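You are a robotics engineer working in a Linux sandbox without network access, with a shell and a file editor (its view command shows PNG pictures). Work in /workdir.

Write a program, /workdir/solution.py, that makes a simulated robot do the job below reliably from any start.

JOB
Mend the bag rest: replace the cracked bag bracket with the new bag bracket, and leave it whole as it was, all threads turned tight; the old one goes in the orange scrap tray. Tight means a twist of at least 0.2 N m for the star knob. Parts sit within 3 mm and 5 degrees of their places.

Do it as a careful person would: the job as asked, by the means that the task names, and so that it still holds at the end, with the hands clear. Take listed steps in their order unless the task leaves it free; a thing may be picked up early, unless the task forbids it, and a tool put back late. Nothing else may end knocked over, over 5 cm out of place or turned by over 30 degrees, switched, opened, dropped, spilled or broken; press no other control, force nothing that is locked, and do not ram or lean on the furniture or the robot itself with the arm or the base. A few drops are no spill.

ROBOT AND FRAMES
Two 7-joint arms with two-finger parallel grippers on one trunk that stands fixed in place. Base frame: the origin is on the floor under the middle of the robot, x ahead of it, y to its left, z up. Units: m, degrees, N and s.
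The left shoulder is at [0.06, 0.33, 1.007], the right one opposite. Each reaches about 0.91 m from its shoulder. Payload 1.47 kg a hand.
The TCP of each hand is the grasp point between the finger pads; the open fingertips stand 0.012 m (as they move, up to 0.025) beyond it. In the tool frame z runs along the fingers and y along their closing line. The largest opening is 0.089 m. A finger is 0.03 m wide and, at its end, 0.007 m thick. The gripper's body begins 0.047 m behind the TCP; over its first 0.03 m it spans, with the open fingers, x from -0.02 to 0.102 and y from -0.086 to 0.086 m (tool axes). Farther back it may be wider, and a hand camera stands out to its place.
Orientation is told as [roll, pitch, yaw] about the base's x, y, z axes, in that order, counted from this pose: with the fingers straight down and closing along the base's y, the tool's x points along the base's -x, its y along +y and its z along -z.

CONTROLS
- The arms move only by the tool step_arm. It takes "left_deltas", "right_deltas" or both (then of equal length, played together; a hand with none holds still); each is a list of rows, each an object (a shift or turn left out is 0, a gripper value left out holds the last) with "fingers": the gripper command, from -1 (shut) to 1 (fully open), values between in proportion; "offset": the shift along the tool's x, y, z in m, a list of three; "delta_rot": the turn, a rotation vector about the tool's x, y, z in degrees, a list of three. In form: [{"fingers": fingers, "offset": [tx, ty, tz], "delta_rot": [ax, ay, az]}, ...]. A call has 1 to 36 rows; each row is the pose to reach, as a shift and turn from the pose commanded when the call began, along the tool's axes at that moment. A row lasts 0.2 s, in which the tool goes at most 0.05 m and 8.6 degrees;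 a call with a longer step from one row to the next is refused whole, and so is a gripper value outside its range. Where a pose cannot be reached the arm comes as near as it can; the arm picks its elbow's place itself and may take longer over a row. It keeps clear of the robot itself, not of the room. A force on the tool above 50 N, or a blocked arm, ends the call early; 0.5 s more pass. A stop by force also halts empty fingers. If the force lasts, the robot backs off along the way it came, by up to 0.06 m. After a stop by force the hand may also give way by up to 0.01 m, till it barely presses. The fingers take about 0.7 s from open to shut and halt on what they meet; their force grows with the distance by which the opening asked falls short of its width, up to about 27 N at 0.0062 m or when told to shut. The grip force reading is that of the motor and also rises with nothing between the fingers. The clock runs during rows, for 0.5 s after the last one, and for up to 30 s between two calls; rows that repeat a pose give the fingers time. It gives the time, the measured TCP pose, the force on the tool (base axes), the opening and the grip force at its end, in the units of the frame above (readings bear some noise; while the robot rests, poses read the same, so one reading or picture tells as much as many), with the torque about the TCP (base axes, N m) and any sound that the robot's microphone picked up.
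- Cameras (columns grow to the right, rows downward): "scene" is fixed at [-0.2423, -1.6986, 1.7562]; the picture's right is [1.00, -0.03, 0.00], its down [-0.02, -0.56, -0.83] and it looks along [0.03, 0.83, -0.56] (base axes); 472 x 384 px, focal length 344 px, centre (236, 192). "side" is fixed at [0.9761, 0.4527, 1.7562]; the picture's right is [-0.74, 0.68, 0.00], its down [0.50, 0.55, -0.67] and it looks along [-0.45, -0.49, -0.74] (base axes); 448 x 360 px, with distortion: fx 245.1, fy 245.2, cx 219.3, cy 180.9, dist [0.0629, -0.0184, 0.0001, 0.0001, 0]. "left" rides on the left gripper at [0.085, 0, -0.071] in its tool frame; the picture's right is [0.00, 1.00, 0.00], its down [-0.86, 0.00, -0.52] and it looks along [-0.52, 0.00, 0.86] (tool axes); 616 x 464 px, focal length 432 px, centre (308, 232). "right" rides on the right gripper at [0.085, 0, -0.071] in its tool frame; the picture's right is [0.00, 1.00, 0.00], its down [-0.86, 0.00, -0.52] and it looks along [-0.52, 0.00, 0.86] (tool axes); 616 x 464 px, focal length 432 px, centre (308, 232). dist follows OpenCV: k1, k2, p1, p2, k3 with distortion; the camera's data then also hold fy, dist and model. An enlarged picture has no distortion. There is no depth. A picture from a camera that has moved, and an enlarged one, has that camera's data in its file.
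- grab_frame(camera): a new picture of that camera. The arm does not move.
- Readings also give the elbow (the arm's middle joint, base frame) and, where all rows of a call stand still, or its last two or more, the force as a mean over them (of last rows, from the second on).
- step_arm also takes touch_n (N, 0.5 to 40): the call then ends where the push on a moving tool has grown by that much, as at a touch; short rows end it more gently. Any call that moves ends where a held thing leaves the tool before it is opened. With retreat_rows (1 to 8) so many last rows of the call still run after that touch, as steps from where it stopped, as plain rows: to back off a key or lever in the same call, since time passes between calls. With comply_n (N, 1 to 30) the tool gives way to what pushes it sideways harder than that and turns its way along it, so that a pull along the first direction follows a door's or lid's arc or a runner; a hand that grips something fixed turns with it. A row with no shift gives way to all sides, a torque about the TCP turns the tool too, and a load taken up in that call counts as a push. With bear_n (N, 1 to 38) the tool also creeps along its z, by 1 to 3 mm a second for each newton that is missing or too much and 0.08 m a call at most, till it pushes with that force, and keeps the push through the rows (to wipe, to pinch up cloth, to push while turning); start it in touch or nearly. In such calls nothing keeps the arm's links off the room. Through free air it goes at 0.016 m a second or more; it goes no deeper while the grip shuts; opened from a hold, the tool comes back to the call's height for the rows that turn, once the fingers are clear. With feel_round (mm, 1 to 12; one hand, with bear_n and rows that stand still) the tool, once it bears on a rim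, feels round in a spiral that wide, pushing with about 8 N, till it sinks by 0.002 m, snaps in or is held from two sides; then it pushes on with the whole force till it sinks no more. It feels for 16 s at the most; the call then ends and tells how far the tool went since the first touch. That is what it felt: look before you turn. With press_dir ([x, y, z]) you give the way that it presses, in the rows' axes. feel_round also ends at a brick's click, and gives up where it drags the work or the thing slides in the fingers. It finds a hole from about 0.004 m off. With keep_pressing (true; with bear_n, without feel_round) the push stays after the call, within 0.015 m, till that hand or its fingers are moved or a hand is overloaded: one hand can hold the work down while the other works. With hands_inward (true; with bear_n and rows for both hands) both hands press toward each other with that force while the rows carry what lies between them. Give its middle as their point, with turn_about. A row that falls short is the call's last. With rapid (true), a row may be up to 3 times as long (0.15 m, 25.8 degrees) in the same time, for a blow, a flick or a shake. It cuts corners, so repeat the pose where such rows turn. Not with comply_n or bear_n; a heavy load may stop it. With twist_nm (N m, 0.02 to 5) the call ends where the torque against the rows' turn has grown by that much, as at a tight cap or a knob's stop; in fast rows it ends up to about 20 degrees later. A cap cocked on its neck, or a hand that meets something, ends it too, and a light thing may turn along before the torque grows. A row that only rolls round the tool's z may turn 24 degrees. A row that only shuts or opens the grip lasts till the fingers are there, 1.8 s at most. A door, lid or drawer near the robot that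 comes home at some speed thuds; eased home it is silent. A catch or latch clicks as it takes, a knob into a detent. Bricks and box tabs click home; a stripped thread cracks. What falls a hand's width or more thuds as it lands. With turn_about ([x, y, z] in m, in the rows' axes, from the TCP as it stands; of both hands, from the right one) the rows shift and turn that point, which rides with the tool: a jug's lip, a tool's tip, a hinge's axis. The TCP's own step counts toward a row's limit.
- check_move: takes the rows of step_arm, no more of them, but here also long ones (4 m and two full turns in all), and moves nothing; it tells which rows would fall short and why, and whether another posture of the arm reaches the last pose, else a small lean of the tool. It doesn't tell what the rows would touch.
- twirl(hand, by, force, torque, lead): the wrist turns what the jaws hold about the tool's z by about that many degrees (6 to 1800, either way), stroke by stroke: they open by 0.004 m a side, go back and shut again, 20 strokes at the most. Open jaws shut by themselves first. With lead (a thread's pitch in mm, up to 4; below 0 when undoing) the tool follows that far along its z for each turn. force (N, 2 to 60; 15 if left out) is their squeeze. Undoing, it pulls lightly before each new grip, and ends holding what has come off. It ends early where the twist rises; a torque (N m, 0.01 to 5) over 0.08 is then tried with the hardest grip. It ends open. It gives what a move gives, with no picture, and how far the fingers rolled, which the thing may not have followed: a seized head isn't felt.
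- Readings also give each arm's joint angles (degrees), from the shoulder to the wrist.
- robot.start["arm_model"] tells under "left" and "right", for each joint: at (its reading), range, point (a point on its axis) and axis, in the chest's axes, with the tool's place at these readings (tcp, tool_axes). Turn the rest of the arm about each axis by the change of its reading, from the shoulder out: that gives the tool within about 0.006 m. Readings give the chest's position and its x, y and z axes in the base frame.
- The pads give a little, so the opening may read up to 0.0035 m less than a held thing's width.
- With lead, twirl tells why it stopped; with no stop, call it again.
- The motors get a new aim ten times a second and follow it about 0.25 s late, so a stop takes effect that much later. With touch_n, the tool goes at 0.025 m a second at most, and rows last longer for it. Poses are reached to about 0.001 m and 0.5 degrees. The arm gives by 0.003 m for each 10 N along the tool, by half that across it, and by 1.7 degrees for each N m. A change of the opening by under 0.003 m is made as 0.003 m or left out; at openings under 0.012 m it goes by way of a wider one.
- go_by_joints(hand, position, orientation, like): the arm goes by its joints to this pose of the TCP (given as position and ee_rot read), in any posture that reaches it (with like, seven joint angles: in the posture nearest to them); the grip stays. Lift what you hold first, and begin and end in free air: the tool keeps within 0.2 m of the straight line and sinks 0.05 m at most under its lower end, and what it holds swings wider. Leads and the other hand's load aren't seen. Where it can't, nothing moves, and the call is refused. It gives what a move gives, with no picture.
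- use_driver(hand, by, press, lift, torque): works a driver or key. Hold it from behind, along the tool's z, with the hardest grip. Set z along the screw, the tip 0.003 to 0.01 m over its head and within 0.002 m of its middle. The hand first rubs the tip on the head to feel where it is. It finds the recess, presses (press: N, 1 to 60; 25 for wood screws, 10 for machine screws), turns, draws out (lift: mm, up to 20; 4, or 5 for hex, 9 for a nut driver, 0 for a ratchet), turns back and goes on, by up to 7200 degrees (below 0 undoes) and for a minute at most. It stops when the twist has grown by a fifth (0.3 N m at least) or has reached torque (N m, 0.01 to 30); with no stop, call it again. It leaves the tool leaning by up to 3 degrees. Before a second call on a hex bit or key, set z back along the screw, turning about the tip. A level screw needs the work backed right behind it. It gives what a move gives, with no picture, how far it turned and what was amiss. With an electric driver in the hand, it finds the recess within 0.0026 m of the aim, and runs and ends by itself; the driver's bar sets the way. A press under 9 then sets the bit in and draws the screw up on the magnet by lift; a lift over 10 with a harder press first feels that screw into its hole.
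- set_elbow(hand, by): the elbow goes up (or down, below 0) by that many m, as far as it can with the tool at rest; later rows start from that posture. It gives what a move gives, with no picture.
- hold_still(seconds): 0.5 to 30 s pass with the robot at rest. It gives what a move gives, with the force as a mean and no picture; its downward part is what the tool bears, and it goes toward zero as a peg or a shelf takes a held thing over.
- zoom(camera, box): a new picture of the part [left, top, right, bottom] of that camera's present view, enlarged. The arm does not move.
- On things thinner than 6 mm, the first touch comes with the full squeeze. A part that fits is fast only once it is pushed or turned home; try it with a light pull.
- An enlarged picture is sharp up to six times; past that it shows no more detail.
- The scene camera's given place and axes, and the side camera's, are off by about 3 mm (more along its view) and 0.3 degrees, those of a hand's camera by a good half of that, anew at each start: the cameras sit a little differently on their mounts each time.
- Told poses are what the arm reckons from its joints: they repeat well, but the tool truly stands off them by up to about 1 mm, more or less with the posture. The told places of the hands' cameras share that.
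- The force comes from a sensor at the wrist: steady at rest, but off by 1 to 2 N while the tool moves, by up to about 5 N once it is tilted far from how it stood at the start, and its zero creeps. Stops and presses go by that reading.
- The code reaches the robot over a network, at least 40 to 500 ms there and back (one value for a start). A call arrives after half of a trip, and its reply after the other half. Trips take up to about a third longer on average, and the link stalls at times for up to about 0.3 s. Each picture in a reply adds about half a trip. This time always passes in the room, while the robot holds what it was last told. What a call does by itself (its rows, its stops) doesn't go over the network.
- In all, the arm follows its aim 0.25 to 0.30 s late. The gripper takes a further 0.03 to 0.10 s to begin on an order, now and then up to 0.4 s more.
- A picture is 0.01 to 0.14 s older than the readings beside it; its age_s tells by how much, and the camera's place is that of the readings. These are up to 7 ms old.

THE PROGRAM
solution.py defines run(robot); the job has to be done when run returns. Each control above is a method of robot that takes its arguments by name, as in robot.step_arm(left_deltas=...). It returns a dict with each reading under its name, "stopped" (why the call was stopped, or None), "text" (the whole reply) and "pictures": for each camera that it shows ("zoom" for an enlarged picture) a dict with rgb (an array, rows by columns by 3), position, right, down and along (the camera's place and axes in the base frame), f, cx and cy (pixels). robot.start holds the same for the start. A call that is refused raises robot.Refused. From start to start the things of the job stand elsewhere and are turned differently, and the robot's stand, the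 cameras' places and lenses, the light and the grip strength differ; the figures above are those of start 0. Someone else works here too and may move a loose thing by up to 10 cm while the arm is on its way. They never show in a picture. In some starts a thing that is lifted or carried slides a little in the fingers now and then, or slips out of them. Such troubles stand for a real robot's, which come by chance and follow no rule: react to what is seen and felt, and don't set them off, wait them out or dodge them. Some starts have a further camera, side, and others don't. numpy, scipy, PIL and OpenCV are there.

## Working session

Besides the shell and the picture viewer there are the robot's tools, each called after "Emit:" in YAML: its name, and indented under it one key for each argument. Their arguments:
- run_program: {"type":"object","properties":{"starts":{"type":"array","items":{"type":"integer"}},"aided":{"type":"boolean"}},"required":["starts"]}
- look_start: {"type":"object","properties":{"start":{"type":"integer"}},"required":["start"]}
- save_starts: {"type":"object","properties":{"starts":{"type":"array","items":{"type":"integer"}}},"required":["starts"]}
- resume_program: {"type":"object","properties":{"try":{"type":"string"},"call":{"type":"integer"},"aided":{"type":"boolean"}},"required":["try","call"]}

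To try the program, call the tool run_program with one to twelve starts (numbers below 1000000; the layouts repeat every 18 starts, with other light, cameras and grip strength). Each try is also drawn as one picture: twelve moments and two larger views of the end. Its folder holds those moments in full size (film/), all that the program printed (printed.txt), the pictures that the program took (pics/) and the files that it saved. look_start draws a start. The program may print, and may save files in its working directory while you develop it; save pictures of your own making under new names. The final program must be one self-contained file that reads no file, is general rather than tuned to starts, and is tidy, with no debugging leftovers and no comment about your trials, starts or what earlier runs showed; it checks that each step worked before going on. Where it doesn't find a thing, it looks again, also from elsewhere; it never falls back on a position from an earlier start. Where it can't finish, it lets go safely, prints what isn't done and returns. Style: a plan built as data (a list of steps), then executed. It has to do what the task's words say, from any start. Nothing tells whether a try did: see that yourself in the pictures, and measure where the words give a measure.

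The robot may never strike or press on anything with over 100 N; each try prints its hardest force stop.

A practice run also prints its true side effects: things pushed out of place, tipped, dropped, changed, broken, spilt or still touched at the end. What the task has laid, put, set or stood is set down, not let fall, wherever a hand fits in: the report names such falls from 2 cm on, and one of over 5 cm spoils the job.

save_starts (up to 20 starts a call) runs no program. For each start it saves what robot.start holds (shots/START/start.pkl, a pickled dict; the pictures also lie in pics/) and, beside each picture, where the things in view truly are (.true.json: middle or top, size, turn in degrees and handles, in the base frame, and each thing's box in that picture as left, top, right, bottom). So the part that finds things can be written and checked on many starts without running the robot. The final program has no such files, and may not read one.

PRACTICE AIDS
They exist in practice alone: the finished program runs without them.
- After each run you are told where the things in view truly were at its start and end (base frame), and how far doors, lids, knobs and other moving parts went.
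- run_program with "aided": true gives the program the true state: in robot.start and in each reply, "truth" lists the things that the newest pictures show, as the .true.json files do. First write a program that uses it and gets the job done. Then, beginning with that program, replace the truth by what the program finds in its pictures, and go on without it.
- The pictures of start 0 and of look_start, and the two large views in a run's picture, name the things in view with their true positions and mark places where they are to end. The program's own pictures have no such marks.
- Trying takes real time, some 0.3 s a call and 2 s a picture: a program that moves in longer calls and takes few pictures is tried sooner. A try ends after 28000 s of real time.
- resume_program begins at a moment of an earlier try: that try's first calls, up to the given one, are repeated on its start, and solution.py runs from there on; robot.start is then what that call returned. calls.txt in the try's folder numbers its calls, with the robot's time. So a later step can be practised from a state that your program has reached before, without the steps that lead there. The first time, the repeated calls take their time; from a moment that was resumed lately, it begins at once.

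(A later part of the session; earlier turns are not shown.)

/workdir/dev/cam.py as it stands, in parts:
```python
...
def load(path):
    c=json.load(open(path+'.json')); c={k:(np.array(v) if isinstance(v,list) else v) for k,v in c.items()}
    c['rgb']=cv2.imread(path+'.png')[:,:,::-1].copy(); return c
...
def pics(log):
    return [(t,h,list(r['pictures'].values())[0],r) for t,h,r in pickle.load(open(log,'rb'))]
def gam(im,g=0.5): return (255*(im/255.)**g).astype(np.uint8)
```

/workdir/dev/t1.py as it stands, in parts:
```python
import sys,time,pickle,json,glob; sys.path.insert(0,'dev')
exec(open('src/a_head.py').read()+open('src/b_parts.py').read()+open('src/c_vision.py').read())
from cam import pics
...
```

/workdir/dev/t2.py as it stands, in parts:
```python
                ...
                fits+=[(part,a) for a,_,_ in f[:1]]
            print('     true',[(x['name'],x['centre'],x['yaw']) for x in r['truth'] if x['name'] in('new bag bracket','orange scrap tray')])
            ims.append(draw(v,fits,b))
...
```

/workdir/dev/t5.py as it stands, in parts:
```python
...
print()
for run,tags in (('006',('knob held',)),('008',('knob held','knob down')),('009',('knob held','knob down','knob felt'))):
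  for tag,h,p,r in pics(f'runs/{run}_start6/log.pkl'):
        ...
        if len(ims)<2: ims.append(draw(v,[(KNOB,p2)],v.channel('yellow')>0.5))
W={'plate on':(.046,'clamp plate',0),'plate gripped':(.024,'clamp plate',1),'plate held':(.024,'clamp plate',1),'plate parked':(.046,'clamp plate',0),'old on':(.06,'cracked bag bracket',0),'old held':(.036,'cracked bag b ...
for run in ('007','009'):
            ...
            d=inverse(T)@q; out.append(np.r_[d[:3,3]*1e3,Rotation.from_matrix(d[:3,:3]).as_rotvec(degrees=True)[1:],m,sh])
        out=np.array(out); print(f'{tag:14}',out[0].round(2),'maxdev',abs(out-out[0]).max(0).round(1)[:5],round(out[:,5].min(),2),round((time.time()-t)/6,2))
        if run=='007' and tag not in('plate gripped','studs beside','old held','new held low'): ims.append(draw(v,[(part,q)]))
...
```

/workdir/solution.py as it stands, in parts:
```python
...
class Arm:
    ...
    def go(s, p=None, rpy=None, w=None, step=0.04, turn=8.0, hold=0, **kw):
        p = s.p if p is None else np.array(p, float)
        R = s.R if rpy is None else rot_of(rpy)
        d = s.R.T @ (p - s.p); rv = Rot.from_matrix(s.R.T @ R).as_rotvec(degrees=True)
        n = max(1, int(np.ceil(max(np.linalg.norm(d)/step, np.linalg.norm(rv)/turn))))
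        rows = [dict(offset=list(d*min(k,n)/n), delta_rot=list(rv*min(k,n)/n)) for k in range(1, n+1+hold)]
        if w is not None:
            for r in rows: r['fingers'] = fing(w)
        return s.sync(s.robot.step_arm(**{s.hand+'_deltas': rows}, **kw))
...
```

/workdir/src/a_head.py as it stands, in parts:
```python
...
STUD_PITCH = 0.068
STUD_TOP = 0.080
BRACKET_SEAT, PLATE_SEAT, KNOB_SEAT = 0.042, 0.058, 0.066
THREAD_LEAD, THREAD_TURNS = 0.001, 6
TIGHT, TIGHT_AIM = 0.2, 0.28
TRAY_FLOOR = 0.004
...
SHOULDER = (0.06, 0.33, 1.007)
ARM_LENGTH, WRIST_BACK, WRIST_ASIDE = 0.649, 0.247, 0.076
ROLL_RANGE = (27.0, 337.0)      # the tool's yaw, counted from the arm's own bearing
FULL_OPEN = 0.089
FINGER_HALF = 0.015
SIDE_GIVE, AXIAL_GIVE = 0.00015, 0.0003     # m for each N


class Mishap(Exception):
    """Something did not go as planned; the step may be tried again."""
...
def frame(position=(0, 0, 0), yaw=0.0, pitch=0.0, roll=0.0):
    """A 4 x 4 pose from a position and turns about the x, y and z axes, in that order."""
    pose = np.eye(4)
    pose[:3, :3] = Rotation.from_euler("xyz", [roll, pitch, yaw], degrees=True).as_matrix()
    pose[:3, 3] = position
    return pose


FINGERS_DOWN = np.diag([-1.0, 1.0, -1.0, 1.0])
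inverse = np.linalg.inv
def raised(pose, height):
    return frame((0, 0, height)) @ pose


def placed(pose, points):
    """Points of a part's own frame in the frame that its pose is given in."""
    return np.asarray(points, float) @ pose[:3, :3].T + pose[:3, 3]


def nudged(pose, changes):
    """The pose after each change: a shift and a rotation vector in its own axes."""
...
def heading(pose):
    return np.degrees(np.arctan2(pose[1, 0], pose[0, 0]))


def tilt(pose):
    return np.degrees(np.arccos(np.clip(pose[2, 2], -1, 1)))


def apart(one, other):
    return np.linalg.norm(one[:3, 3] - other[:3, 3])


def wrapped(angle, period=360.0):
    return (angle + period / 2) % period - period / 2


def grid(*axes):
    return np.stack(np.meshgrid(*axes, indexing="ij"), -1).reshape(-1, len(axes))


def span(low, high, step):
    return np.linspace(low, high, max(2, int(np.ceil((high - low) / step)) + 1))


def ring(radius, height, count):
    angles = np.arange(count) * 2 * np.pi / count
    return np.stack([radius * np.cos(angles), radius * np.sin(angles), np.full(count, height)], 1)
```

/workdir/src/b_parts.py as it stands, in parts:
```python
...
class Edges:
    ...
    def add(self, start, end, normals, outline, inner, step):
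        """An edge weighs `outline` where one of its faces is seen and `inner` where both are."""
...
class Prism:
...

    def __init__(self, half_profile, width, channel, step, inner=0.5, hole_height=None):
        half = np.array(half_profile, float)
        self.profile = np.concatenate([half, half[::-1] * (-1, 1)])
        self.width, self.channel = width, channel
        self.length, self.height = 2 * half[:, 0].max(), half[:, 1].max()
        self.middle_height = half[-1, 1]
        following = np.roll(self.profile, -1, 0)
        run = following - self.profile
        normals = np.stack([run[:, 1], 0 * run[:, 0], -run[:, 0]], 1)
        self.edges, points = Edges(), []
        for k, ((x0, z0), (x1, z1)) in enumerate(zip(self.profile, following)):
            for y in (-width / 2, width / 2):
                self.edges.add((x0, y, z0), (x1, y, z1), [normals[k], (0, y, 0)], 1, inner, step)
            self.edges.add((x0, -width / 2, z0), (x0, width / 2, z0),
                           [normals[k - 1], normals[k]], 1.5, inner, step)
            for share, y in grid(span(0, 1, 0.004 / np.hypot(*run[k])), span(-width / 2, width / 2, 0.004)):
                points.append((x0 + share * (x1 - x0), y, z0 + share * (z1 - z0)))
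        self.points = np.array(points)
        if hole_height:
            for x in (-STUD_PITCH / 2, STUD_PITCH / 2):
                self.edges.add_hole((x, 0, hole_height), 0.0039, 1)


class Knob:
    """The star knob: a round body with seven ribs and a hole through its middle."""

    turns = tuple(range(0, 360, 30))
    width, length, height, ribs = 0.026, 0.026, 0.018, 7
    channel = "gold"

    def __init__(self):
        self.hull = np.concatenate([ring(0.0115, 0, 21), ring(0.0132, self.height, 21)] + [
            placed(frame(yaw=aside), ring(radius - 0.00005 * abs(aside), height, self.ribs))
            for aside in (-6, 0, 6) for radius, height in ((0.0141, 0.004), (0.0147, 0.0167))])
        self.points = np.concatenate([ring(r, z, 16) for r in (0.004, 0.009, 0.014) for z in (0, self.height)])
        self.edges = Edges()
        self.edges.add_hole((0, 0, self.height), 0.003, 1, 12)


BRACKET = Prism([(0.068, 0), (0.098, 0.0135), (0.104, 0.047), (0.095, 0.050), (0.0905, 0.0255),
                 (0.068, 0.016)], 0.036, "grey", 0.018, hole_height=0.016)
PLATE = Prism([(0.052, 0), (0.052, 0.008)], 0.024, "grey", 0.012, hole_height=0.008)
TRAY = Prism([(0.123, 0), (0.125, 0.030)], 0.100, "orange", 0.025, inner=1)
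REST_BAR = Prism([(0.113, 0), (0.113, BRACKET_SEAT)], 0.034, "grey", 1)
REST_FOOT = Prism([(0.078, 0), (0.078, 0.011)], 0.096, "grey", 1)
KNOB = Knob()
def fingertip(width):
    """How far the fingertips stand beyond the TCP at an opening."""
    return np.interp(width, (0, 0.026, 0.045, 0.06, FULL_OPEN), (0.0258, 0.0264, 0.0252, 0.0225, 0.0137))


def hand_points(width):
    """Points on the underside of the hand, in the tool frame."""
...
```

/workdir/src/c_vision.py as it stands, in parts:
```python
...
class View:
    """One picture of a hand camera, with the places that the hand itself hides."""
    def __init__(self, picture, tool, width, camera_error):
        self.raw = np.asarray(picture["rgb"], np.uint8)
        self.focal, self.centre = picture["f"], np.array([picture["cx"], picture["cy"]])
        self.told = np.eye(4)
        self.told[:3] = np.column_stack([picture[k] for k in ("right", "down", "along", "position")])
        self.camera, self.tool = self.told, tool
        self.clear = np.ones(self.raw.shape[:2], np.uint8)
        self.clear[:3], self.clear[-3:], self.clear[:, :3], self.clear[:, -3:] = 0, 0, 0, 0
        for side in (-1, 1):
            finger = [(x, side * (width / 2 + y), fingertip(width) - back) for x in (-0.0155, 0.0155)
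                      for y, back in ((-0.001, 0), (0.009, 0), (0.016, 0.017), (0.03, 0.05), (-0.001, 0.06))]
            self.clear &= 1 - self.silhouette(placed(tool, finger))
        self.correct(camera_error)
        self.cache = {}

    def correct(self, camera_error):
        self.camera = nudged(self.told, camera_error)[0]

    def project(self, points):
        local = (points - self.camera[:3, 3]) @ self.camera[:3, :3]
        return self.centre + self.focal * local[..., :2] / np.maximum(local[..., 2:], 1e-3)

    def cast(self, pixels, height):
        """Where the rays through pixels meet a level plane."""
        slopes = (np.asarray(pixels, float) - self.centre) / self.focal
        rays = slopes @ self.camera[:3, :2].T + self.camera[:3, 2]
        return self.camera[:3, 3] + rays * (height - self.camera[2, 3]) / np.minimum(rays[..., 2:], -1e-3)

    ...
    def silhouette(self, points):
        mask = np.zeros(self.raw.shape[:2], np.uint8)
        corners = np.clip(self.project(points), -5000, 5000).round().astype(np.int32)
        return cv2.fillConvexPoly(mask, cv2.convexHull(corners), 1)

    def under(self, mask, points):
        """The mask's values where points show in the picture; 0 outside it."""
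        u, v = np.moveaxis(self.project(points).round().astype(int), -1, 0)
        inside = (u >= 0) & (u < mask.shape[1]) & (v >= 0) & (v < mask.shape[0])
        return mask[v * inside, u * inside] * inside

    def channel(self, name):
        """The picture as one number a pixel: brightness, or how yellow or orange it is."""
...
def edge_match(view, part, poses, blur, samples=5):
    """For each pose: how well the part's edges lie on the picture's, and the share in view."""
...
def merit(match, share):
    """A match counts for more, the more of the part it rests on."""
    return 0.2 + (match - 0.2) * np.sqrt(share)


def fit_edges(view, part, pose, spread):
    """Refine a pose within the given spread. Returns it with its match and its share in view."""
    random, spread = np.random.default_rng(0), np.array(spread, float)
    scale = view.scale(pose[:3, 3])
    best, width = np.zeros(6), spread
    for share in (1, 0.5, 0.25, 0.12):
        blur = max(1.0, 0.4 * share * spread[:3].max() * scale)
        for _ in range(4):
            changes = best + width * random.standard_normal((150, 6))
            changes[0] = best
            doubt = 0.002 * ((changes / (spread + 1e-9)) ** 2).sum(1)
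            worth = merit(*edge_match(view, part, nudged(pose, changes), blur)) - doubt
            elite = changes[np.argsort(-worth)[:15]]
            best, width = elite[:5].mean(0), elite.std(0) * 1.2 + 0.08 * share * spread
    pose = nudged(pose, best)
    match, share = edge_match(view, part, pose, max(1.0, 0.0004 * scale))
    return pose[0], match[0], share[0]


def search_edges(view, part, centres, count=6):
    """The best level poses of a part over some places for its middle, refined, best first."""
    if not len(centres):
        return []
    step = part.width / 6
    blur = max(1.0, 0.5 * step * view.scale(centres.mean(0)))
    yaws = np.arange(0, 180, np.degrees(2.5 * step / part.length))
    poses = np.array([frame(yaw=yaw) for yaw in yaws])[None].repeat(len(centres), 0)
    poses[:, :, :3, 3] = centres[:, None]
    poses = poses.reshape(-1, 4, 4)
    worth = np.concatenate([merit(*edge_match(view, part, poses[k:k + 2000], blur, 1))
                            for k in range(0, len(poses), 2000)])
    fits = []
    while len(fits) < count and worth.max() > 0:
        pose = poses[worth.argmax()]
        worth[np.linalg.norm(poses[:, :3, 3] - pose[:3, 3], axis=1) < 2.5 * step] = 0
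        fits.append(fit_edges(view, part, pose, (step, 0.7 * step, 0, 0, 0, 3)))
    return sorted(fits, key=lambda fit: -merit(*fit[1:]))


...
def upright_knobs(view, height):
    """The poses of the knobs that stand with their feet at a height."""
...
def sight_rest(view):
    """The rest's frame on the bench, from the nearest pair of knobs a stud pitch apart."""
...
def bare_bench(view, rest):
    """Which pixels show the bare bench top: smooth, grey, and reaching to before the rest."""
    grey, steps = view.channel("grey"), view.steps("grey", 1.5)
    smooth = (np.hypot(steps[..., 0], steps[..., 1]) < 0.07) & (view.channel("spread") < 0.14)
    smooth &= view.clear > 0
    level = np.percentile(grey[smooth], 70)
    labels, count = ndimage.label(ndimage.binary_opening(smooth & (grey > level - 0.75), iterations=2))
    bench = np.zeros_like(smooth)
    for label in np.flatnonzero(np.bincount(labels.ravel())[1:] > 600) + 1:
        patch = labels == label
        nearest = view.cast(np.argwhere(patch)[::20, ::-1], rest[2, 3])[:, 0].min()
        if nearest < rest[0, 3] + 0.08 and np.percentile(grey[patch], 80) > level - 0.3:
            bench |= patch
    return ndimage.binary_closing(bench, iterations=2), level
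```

View /tmp/m.png

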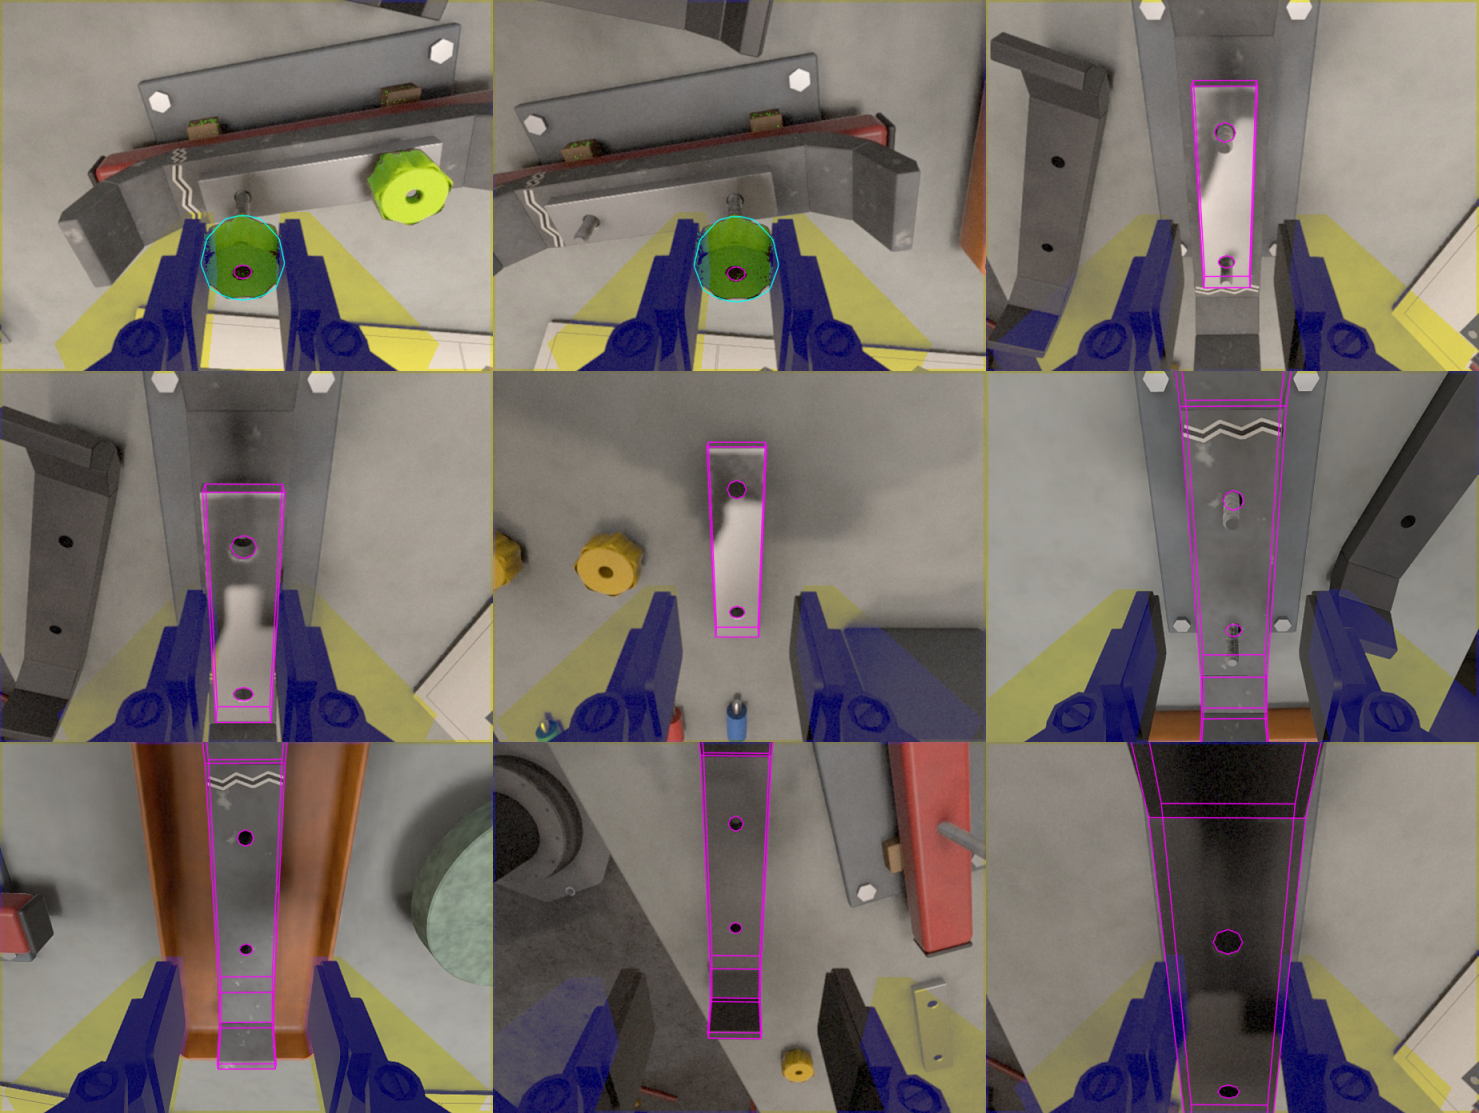

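```bash
cd /workdir; python - <<'E'
s=open('src/c_vision.py').read()
a=s.index('def fit_edges'); b=s.index('def search_edges')
s=s[:a]+'''def fit_edges(view, part, pose, spread):
    """Refine a pose within the given spread. Returns it with its match and its share in view."""
    random, spread = np.random.default_rng(0), np.array(spread, float)
    scale = view.scale(pose[:3, 3])
    best, scatter = np.zeros(6), np.eye(6)
    for share in (1, 0.5, 0.25, 0.12, 0.06):
        blur = max(1.0, 0.4 * share * spread[:3].max() * scale)
        for _ in range(4):
            units = random.multivariate_normal(best, scatter, 200)
            units[0] = best
            worth = merit(*edge_match(view, part, nudged(pose, units * spread), blur))
            elite = units[np.argsort(0.002 * (units ** 2 @ (spread > 0)) - worth)[:25]]
            steps, best = elite - best, elite[:8].mean(0)
            scatter = 0.3 * scatter + steps.T @ steps / len(steps) + np.eye(6) * (0.04 * share) ** 2
    pose = nudged(pose, best * spread)
    match, share = edge_match(view, part, pose, max(1.0, 0.0004 * scale))
    return pose[0], match[0], share[0]


'''+s[b:]
open('src/c_vision.py','w').write(s)
s=open('dev/t5.py').read()
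s=s.replace("print(f'{tag:14}',","print(f'{tag:14}',[x['tilt'] for x in r['truth'] if x['name']==n],np.round((inverse(v.tool)@T)[:3,3]*1e3,1),")
s=s.replace("for run,tags in (('006',('knob held',)),('008',('knob held','knob down')),('009',('knob held','knob down','knob felt'))):","for run,tags in ():")
open('dev/t5.py','w').write(s)
E
python dev/t5.py
```

```text
plate on       [0] [-0.8 -2.6 62.9] [ 0.07 -0.43  0.    0.   -0.09  0.59  1.  ] maxdev [0. 0. 0. 0. 0.] 0.59 0.08
plate gripped  [0] [-0.5 -0.9 27.8] [ 3.63 -0.51 -1.52  1.38 -0.34  0.49  0.78] maxdev [2.  0.4 3.2 3.3 0.2] 0.49 0.08
plate held     [0] [-1.2 -1.1 27.7] [ 0.54 -0.34 -1.23 -0.9  -0.04  0.7   0.79] maxdev [0.1 0.  0.1 0.1 0. ] 0.7 0.08
plate parked   [0] [-0.6 -1.  78.8] [ 0.45 -0.4   0.    0.   -0.11  0.62  1.  ] maxdev [0. 0. 0. 0. 0.] 0.62 0.07
old on         [0] [ 0.   0.2 71.4] [ 0.82 -0.23  0.    0.    0.21  0.33  0.67] maxdev [1.3 0.1 0.  0.  0. ] 0.3 0.1
old held       [0] [-0.3 -0.5 25.8] [-1.29 -0.49 -1.94  0.71  0.15  0.72  0.47] maxdev [0.  0.  0.1 0.  0. ] 0.72 0.12
old in tray    [0] [ -1.6  -1.7 116.1] [ 1.62 -1.22  0.    0.    0.55  0.52  0.81] maxdev [0. 0. 0. 0. 0.] 0.52 0.09
new on table   [0] [  0.9  -1.6 139.6] [-0.25 -0.78  0.    0.   -0.62  0.69  0.8 ] maxdev [0. 0. 0. 0. 0.] 0.69 0.09
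new held low   [0] [-2.5 -0.5 25.2] [-0.01 -0.84 -0.14 -0.69 -0.22  0.79  0.45] maxdev [0.  0.1 0.  0.  0.1] 0.78 0.11
studs beside   [0] [-1.8 -1.  25. ] [ 0.68 -0.4  -0.45 -0.35 -0.16  0.75  0.45] maxdev [0.  0.  0.  0.  0.1] 0.75 0.1
new held       [0] [-1.4 -1.1 24.8] [ 1.14 -0.29 -0.61 -0.62  0.26  0.78  0.45] maxdev [0.  0.1 0.  0.  0.1] 0.78 0.11
new on         [0] [-2.3 -0.9 75.1] [ 0.64 -0.72  0.    0.    0.11  0.51  0.68] maxdev [6.8 0.1 0.  0.  0.1] 0.42 0.1
plate held     [0] [ 1.6 -1.3 27.8] [ 0.77  0.01 -0.38 -0.61 -0.14  0.77  0.79] maxdev [0.  0.  0.1 0.  0.1] 0.77 0.08
plate held     [0] [ 1.3 -1.2 27.8] [ 2.5  -0.17 -0.86  1.07 -0.05  0.6   0.79] maxdev [0.2 0.1 0.7 0.7 0.1] 0.6 0.08
plate on       [0] [ 1.  -1.5 67.6] [ 0.25 -0.04  0.    0.   -0.13  0.67  1.  ] maxdev [0. 0. 0. 0. 0.] 0.67 0.08
```

```bash
cd /workdir; cat > src/d_hand.py <<'E'
# ---------------------------------------------------------------- one arm

class Hand:
    """One arm with its gripper and camera. Poses are those of the TCP in the base frame."""

    def __init__(self, robot, side):
        self.robot, self.side = robot, side
        self.sign = 1 if side == "left" else -1
        self.shoulder = np.array(SHOULDER) * (1, self.sign, 1)
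        self.camera_error = np.zeros(6)
        self.rest = None                    # the rest's frame, as this arm has measured it
        self.load, self.held = None, None   # the thing in the fingers and its pose in the tool frame
        self.read(robot.start)

    def read(self, reply):
        roll, pitch, yaw = reply[f"{self.side}_ee_rot"]
        self.pose = frame(reply[f"{self.side}_position"], yaw, pitch, roll) @ FINGERS_DOWN
        self.force = np.array(reply[f"{self.side}_ft_force"])
        self.twist = reply[f"{self.side}_torque"][2]
        self.width = reply[f"{self.side}_gripper_width"]
        return reply.get("stopped")

    def view(self, picture):
        return View(picture, self.pose, self.width, self.camera_error)

    def look(self):
        return self.view(self.robot.grab_frame(camera=self.side)["pictures"][self.side])

    # Reach

    def bearing(self, position):
        return np.degrees(np.arctan2(position[1] - self.shoulder[1], position[0] - self.shoulder[0]))

    def upright(self, position, roll):
        """The pose with the fingers straight down and the wrist at a point of its range."""
        return frame(position, self.bearing(position) + self.sign * roll) @ FINGERS_DOWN

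    def roll_at(self, pose):
        return wrapped(self.sign * (heading(pose @ FINGERS_DOWN) - self.bearing(pose[:3, 3])) - 170) + 170

    def slack(self, pose):
        """How much farther the arm could stretch at a pose."""
        out, axis = pose[:3, 3] - self.shoulder, pose[:3, 2]
        along = out @ axis
        return ARM_LENGTH - np.hypot(along - WRIST_BACK, np.sqrt(out @ out - along ** 2) - WRIST_ASIDE)

    def within_reach(self, pose, slack=0.004):
        """The pose, drawn level toward the shoulder as far as is needed."""
        for _ in range(3):
            inward = (self.shoulder - pose[:3, 3]) * (1, 1, 0)
            pose = frame(inward / np.linalg.norm(inward) * max(0, slack - self.slack(pose))) @ pose
        return pose

    def way(self, start, goal, step):
        """Poses on the straight way to a goal, with the wrist staying inside its range."""
        def coordinates(pose):
            roll, pitch, _ = Rotation.from_matrix((pose @ FINGERS_DOWN)[:3, :3]).as_euler("xyz", degrees=True)
            return np.array([*pose[:3, 3], self.bearing(pose[:3, 3]) + self.sign * self.roll_at(pose), pitch, roll])

        first, last = coordinates(start), coordinates(goal)
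        count = max(1, int(np.ceil(max(apart(start, goal) / step, np.linalg.norm((last - first)[3:]) / 7.2))))
        return [frame(c[:3], *c[3:]) @ FINGERS_DOWN for c in np.linspace(first, last, count + 1)[1:]]

    # Moves

    def play(self, rows, **options):
        """Play rows of (offset, turn, opening). Returns why they ended early, if they did."""
        deltas = []
        for offset, turn, width in rows:
            deltas.append({"offset": [float(v) for v in offset], "delta_rot": [float(v) for v in turn]})
            if width is not None:
                deltas[-1]["fingers"] = float(np.clip(2 * width / FULL_OPEN - 1, -1, 1))
        stopped = self.read(self.robot.step_arm(**{f"{self.side}_deltas": deltas}, **options))
        if self.load is not None and stopped:
            self.read(self.robot.hold_still(seconds=0.5))
        if self.load is not None and not self.grips(self.load.part):
            thing, self.load = self.load, None
            thing.pose, thing.lost = self.pose @ self.held, True
            raise Mishap(f"the {thing.name} left the fingers")
        return stopped

    def follow(self, poses, width=None, **options):
        """Go through poses. With a touch asked for, returns whether one ended the way."""
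        while poses:
            to_tool, rows = inverse(self.pose), []
            for pose in poses[:36]:
                step = to_tool @ pose
                rows.append((step[:3, 3], Rotation.from_matrix(step[:3, :3]).as_rotvec(degrees=True), width))
                if np.linalg.norm(rows[-1][1]) > 165:
                    break
            stopped = self.play(rows, **options)
            if stopped and options:
                return True
            if stopped or apart(self.pose, poses[len(rows) - 1]) > 0.008:
                raise Mishap(f"the {self.side} hand did not arrive ({stopped or 'out of reach'})")
            poses = poses[len(rows):]
        return False

    def move(self, goal, step=0.025, width=None):
        self.follow(self.way(self.pose, goal, step), width)

    def settle(self, goal):
        """Go to a pose near by and take out what is left of the error."""
        for _ in range(3):
            if apart(self.pose, goal) > 0.0005 or self.pose[:3, 0] @ goal[:3, 0] < 0.9999:
                self.move(goal, 0.012)

    def feel(self, goal, step=0.002, force=3):
        """Go slowly to a pose. Returns whether a touch ended the way."""
        return self.follow(self.way(self.pose, goal, step), touch_n=force)

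    def open_to(self, width):
        self.load = None
        self.play([(STILL, STILL, width)])

    def grips(self, part):
        return -0.004 < self.width - part.width < 0.003

    def roll(self, angle, rise=0.0, width=None, start=None, **options):
        """Set the fingers, go to a start point, then turn the upright tool anticlockwise."""
        shift = np.zeros(3) if start is None else placed(inverse(self.pose), start)
        rows = [] if width is None else [(STILL, STILL, width)]
        rows += [] if start is None else [(shift, STILL, None)]
        rows += [(shift - (0, 0, rise * share), (0, 0, -angle * share), None)
                 for share in span(0, 1, 23.9 / max(abs(angle), 1))[1:]]
        return self.play(rows, **options)

    def feel_for_holes(self, radius):
        """Bear straight down on the load and feel round till it sinks."""
        down = self.pose[:3, :3].T @ (0, 0, -1)
        self.play([(STILL, STILL, None)] * 2, bear_n=6, feel_round=radius, press_dir=[float(v) for v in down])

    def tool_for(self, pose):
        """The tool's pose that brings the load to a pose."""
        return pose @ inverse(self.held)

    def load_height(self):
        return (self.pose @ self.held)[2, 3]


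E
cat > src/e_bench.py <<'E'
# ---------------------------------------------------------------- the bench

@dataclass(eq=False)
class Thing:
    name: str
    part: object
    seat: np.ndarray = None     # its place in the rest's frame
    pose: np.ndarray = None     # where it was last known to be
    fitted: bool = False        # it is on the studs
    lost: bool = False          # it has to be looked for


class Bench:
    """A map of how high things stand on the bench round the rest."""

    CELL, UNSEEN = 0.005, 0.16

    def __init__(self, rest, things, views):
        self.rest, self.things, self.top = rest, things, rest[2, 3]
        self.corner = rest[:2, 3] - (0.4, 0.65)
        self.cells = self.corner + self.CELL * np.moveaxis(np.indices((150, 260)) + 0.5, 0, -1)
        studs = [ring(0.003, STUD_TOP, 4) + (x, 0, 0) for x in (-STUD_PITCH / 2, STUD_PITCH / 2)]
        self.fixed = [placed(rest, points) for points in (REST_FOOT.points, REST_BAR.points, *studs)]
        known = self.fixed + [placed(thing.pose, thing.part.points) for thing in things]
        levels = np.arange(0, self.UNSEEN, 0.01)
        empty = np.zeros((*self.cells.shape[:2], len(levels) + 1), bool)
        empty[..., -1], fronts = True, []
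        for view in views:
            bare = bare_bench(view, rest)
            if bare.any():
                fronts.append(np.percentile(view.cast(np.argwhere(bare)[::10, ::-1], self.top)[:, 0], 0.2))
            explained = np.max([view.silhouette(points) for points in known], 0)
            passed = bare | (cv2.dilate(explained, np.ones((15, 15))) & view.clear).astype(bool)
            for k, level in enumerate(levels):
                points = np.dstack([self.cells, np.full(self.cells.shape[:2], self.top + level)])
                empty[..., k] |= view.under(passed, points) > 0
        if not fronts:
            raise Mishap("no bare bench is to be seen")
        self.front = min(fronts)
        self.ground = ndimage.grey_opening(0.01 * empty.argmax(2), 2)
        self.ground[self.cells[..., 0] < self.front + 0.015] = 0

    def index(self, points):
        index = np.clip((points[..., :2] - self.corner) // self.CELL, 0, np.subtract(self.ground.shape, 1))
        return tuple(np.moveaxis(index.astype(int), -1, 0))

    def heights(self, *without, grow=0.0, unknown=True):
        """The height of what stands on each cell, with all things grown sideways a little."""
        heights = self.ground * unknown
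        for points in self.fixed + [placed(t.pose, t.part.points) for t in self.things if t not in without]:
            np.maximum.at(heights, self.index(points), points[:, 2] - self.top)
        return ndimage.maximum_filter(heights, 2 * round(grow / self.CELL) + 1)

    def clearance(self, heights, points):
        return (points[:, 2] - self.top - heights[self.index(points)]).min()

    def free_spots(self, thing, hand):
        """Poses for a thing on the bare bench that a hand reaches well, the best first."""
        part = thing.part
        free = (self.heights(thing) < 0.002) & (self.cells[..., 0] > self.front + 0.015)
        room = ndimage.distance_transform_edt(free) * self.CELL - part.width / 2
        places, spots = self.cells[::2, ::2].reshape(-1, 2), []
        for yaw in (0, 90) if part.length > part.width else (0,):
            middle_line = np.outer(np.linspace(-0.5, 0.5, 9) * (part.length - part.width), frame(yaw=yaw)[:2, 0])
            gaps = room[self.index(places[:, None] + middle_line)].min(1)
            costs = (np.linalg.norm(places - self.rest[:2, 3], axis=1) + 10 * np.maximum(0, 0.038 - gaps)
                     + np.maximum(0, self.front + 0.09 - places[:, 0]))
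            spots += [(costs[k], (*places[k], self.top), yaw) for k in np.flatnonzero(gaps > 0.02)]
        poses = (frame(place, yaw) for _, place, yaw in sorted(spots)
                 if hand.slack(hand.upright(np.add(place, (0, 0, 0.1)), 0)) > 0.025)
        return list(itertools.islice(poses, 8))


E
python - <<'E'
s=open('src/a_head.py').read()
s=s.replace("SIDE_GIVE, AXIAL_GIVE = 0.00015, 0.0003     # m for each N\n","SIDE_GIVE = 0.00015             # m for each N across the tool\nSTILL = (0, 0, 0)\n")
open('src/a_head.py','w').write(s)
s=open('src/c_vision.py').read()
s=s.replace("    return ndimage.binary_closing(bench, iterations=2), level\n","    return ndimage.binary_closing(bench, iterations=2)\n")
s=s.replace("    level = np.percentile(grey[smooth], 70)\n    labels, count =","    level = np.percentile(grey[smooth], 70) if smooth.any() else np.inf\n    labels, _ =")
s=s.replace('''    def correct(self, camera_error):''','''    def hide(self, points):
        self.clear &= 1 - cv2.dilate(self.silhouette(points), np.ones((9, 9)))
        self.cache = {}

    def correct(self, camera_error):''')
s=s.replace("""            self.clear &= 1 - self.silhouette(placed(tool, finger))
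        self.correct(camera_error)
        self.cache = {}
""","""            self.hide(placed(tool, finger))
        self.correct(camera_error)
""").replace("self.clear &= 1 - cv2.dilate(self.silhouette(points), np.ones((9, 9)))","self.clear &= 1 - self.silhouette(points)")
open('src/c_vision.py','w').write(s)
s=open('src/b_parts.py').read()
s=s.replace("def __init__(self, half_profile, width, channel, step, inner=0.5, hole_height=None):","def __init__(self, half_profile, width, step=1.0, channel=\"grey\", inner=0.5, holes=False):")
s=s.replace("        if hole_height:\n","        if holes:\n").replace("(x, 0, hole_height)","(x, 0, self.middle_height)")
s=s.replace('0.036, "grey", 0.018, hole_height=0.016)','0.036, 0.018, holes=True)').replace('0.024, "grey", 0.012, hole_height=0.008)','0.024, 0.012, holes=True)')
s=s.replace('0.100, "orange", 0.025, inner=1)','0.100, 0.025, "orange", inner=1)').replace(', "grey", 1)',')')
s=s.replace("""    width, length, height, ribs = 0.026, 0.026, 0.018, 7
""","""    width, length, height, middle_height, ribs = 0.026, 0.026, 0.018, 0.018, 7
""")
s+='''def grip_pose(part, pitch=0, offset=0.0, lean=0):
    """The tool's pose in a part's frame: pitched and shifted along the part, leaning across it."""
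    slope = np.radians(pitch)
    height = (0.25 * part.middle_height - 0.001 * (part is BRACKET) + fingertip(part.width) * np.cos(slope)
              + FINGER_HALF * abs(np.sin(slope)))
    lift = (part.width / 2 + FINGER_ROOM + 0.005) * abs(np.sin(np.radians(lean)))
    return frame((0, 0, lift), roll=lean) @ frame((offset, 0, height), pitch=pitch) @ FINGERS_DOWN


'''
s=s.replace("0.25 * part.middle_height - 0.001 * (part is BRACKET) + fingertip","0.22 * part.middle_height + fingertip")
open('src/b_parts.py','w').write(s)
s=open('src/a_head.py').read()
s=s.replace("FINGER_HALF = 0.015\n","FINGER_HALF = 0.015\nFINGER_ROOM = 0.010             # left on each side of a part as the fingers come down round it\n")
open('src/a_head.py','w').write(s)
E
cat > src/f_job.py <<'E'
# ---------------------------------------------------------------- the job

class Job:
    """What is known of the bench, and the actions that the plan is made of."""

    def __init__(self, robot):
        self.robot = robot
        self.hands = [Hand(robot, "left"), Hand(robot, "right")]
        self.middle = np.mean([hand.pose[1, 3] for hand in self.hands])
        self.things = {thing.name: thing for thing in (
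            Thing("first knob", KNOB, frame((-STUD_PITCH / 2, 0, KNOB_SEAT)), fitted=True),
            Thing("second knob", KNOB, frame((STUD_PITCH / 2, 0, KNOB_SEAT)), fitted=True),
            Thing("clamp plate", PLATE, frame((0, 0, PLATE_SEAT)), fitted=True),
            Thing("cracked bracket", BRACKET, frame((0, 0, BRACKET_SEAT)), fitted=True),
            Thing("new bracket", BRACKET, frame((0, 0, BRACKET_SEAT))),
            Thing("scrap tray", TRAY))}
        self.tray = self.things["scrap tray"]
        self.knobs = [thing for thing in self.things.values() if thing.part is KNOB]
        self.rest = self.bench = self.fitter = None
        self.views = [(hand, hand.view(robot.start["pictures"][hand.side])) for hand in self.hands]

    # Going about

    def travel(self, hand, goal, width=None):
        """Go to a pose low over the bench, but clear of all that stands on it."""
        for other in self.hands:
            if other is not hand and self.bench is not None:
                self.withdraw(other)
        self.cross(hand, goal, width)

    def cross(self, hand, goal, width=None):
        way = [hand.pose] + [hand.within_reach(pose) for pose in hand.way(hand.pose, goal, 0.025)]
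        if self.bench is not None:
            points = np.concatenate([hand_points(hand.width), hand_points(width or hand.width)])
            if hand.load is not None:
                points = np.concatenate([points, placed(hand.held, hand.load.part.points)])
            heights = self.bench.heights(hand.load, grow=0.015)
            lifts = [max(0, 0.014 - self.bench.clearance(heights, placed(pose, points))) for pose in way]
            lifts = ndimage.maximum_filter1d(lifts, 3)
            way = [hand.within_reach(raised(pose, lift)) for pose, lift in zip(way, lifts)]
        corners = [hand.pose, way[0], *way, way[-1], goal]
        hand.follow([pose for pair in zip(corners, corners[1:]) for pose in hand.way(*pair, 0.035)], width)

    def withdraw(self, hand):
        home = hand.upright(np.multiply(HOME, (1, hand.sign, 1)), 30)
        if apart(hand.pose, home) > 0.02:
            self.cross(hand, home)

    def release(self, hand, part):
        """Let go and draw back far enough to see the part."""
        hand.open_to(part.width + 0.010)
        clear = raised(hand.pose, part.middle_height + 0.004)
        hand.follow(hand.way(hand.pose, clear, 0.012) + hand.way(
            clear, hand.within_reach(clear @ frame((0, 0, -0.04 - 0.1 * part.length))), 0.025))

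    # Finding things

    def lookouts(self, near=None):
        """Views of the bench from one place after another, beginning over a pose if one is given."""
        hands = [hand for hand in self.hands if hand.load is not None] or self.hands
        if near is not None:
            hand = min(hands, key=lambda h: np.linalg.norm(h.shoulder - near[:3, 3]))
            for roll, back in ((30, 0.05), (180, -0.02)):
                over = hand.upright(near[:3, 3] * (1, 1, 0) + (-back, 0, self.bench.top + 0.22), roll)
                self.travel(hand, hand.within_reach(over, 0.02), None if hand.load else FULL_OPEN)
                yield hand, self.look_past_load(hand)
        for (x, y, z), hand in itertools.product(LOOKOUTS, hands):
            over = frame((x, self.middle + hand.sign * y, z)) @ FINGERS_DOWN
            if hand.roll_at(over) > ROLL_RANGE[1] or y < 0.15:
                over = hand.upright(over[:3, 3], 20)
            self.travel(hand, hand.within_reach(over, 0.02), None if hand.load else FULL_OPEN)
            yield hand, self.look_past_load(hand)

    @staticmethod
    def look_past_load(hand):
        view = hand.look()
        if hand.load is not None:
            points = placed(hand.pose @ hand.held, hand.load.part.points * (1, 1.1, 1))
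            view.hide(points[(points - view.camera[:3, 3]) @ view.camera[:3, 2] > 0.02])
        return view

    def sight(self, thing, view):
        """The pose of a thing that stands loose on the bench, if this view shows it."""
        part, top = thing.part, self.rest[2, 3]
        others = [t for t in self.things.values() if t is not thing and t.pose is not None and not t.lost]
        if part is KNOB:
            poses = [pose for pose in upright_knobs(view, top) if apart(pose, thing.pose) < 0.35
                     and all(apart(pose, other.pose) > 0.015 for other in others)]
            return min(poses, key=lambda pose: apart(pose, thing.pose), default=None)
        if thing.pose is not None:
            guess = frame((*thing.pose[:2, 3], top), heading(thing.pose))
            pose, match, share = fit_edges(view, part, guess, (0.004, 0.004, 0, 0, 0, 3))
            if match > 0.55 and share > 0.5:
                return pose
        step = part.width / 6
        centres = self.rest[:3, 3] + grid(np.arange(-0.2, 0.25, step), np.arange(-0.55, 0.55, step), [0])
        if part is TRAY:
            likely = view.channel("orange") > 0.5
        else:
            likely = ndimage.binary_dilation(~bare_bench(view, self.rest), iterations=3) & (view.clear > 0)
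            for pose, other in [(self.rest, REST_FOOT)] + [(t.pose, t.part) for t in others]:
                inside = abs(placed(inverse(pose), centres)[:, :2]) < (other.length / 2, other.width / 2)
                centres = centres[~inside.all(1)]
        centres = centres[view.under(likely, centres + (0, 0, part.middle_height)) > 0]
        if thing.pose is not None:
            centres = centres[np.linalg.norm(centres[:, :2] - thing.pose[:2, 3], axis=1) < 0.22]
        fits = search_edges(view, part, centres)
        return next((pose for pose, match, share in fits if match > 0.5 and share > 0.55), None)

    def find(self, thing, view=None):
        """Bring a thing's pose up to date: from a view, or else by looking about."""
        for _, view in itertools.chain([(None, view)] if view else [], self.lookouts(thing.pose)):
            pose = self.sight(thing, view)
            if pose is not None:
                thing.pose, thing.lost = pose, False
                return
        thing.lost = True
        raise Mishap(f"the {thing.name} is not to be seen standing on the bench")

    def survey(self):
        """Find the rest, the tray and the new bracket, and map the bench."""
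        loose = [thing for thing in self.things.values() if not thing.fitted]
        tried = 0
        for hand, view in self.lookouts():
            self.views.append((hand, view))
            if self.rest is None:
                self.set_rest(sight_rest(view))
            if self.rest is not None:
                for (_, view), thing in itertools.product(self.views[2 + tried:], loose):
                    if thing.pose is None:
                        thing.pose = self.sight(thing, view)
                tried = len(self.views) - 2
                if tried > 1 and all(thing.pose is not None for thing in loose):
                    return self.map_bench()
        raise Mishap("the rest, the tray or the new bracket is not to be seen")

    def set_rest(self, rest):
        self.rest = rest
        for thing in self.things.values():
            if thing.fitted and rest is not None:
                thing.pose = rest @ thing.seat

    def map_bench(self):
        self.bench = Bench(self.rest, list(self.things.values()), [view for _, view in self.views])

    # Measuring the rest

    def measure_rest(self):
        """Each hand that can work at the rest learns where the studs are and how its camera sits."""
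        def slack(hand):
            return min(hand.slack(knob.pose @ grip_pose(KNOB)) for knob in self.knobs)

        other, self.fitter = sorted(self.hands, key=slack)
        sightings = self.sight_knobs(self.fitter)
        self.calibrate(self.fitter, sightings, 0.005)
        self.rest = self.fitter.rest = raised(self.fitter.rest, self.knob_excess(self.knobs[0]))
        self.calibrate(self.fitter, sightings, 0.0003)
        self.set_rest(self.fitter.rest)
        if slack(other) > -0.055:
            self.calibrate(other, self.sight_knobs(other), 0.0007)
        for thing in self.things.values():
            if not thing.fitted:
                self.refine_survey(thing)
        self.map_bench()

    def refine_survey(self, thing):
        fits, guess = [], frame((*thing.pose[:2, 3], self.rest[2, 3]), heading(thing.pose))
        for hand, view in self.views[2:]:
            view.correct(hand.camera_error)
            fits.append(fit_edges(view, thing.part, guess, (0.004, 0.004, 0, 0, 0, 2)))
        thing.pose = max(fits, key=lambda fit: merit(*fit[1:]))[0]

    def sight_knobs(self, hand):
        """The pixels of the knobs' holes, seen with the wrist rolled to four sides."""
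        over = hand.within_reach(hand.upright(placed(self.rest, (0, 0, 0.148)), 45), 0.015)
        self.travel(hand, over, FULL_OPEN)
        sightings = []
        for turn in range(4):
            if turn:
                hand.roll(90 * hand.sign)
            view = hand.look()
            for pose, knob in itertools.product(upright_knobs(view, self.rest[2, 3] + KNOB_SEAT), self.knobs):
                if apart(pose, self.rest @ knob.seat) < 0.015:
                    sightings.append((view, knob, view.project(placed(pose, (0, 0, KNOB.height)))))
        if len(sightings) < 5:
            raise Mishap(f"the {hand.side} camera does not show the knobs")
        return sightings

    def calibrate(self, hand, sightings, height_doubt):
        spread = np.array([0.02, 0.02, height_doubt, 5] + [0.002] * 3 + [0.2] * 3)

        def unpack(units):
            values = units * spread
            return self.rest @ frame(values[:3], values[3]), values[4:]

        def misfit(units):
            (rest, error), misses = unpack(units), []
            for view, knob, pixel in sightings:
                view.correct(error)
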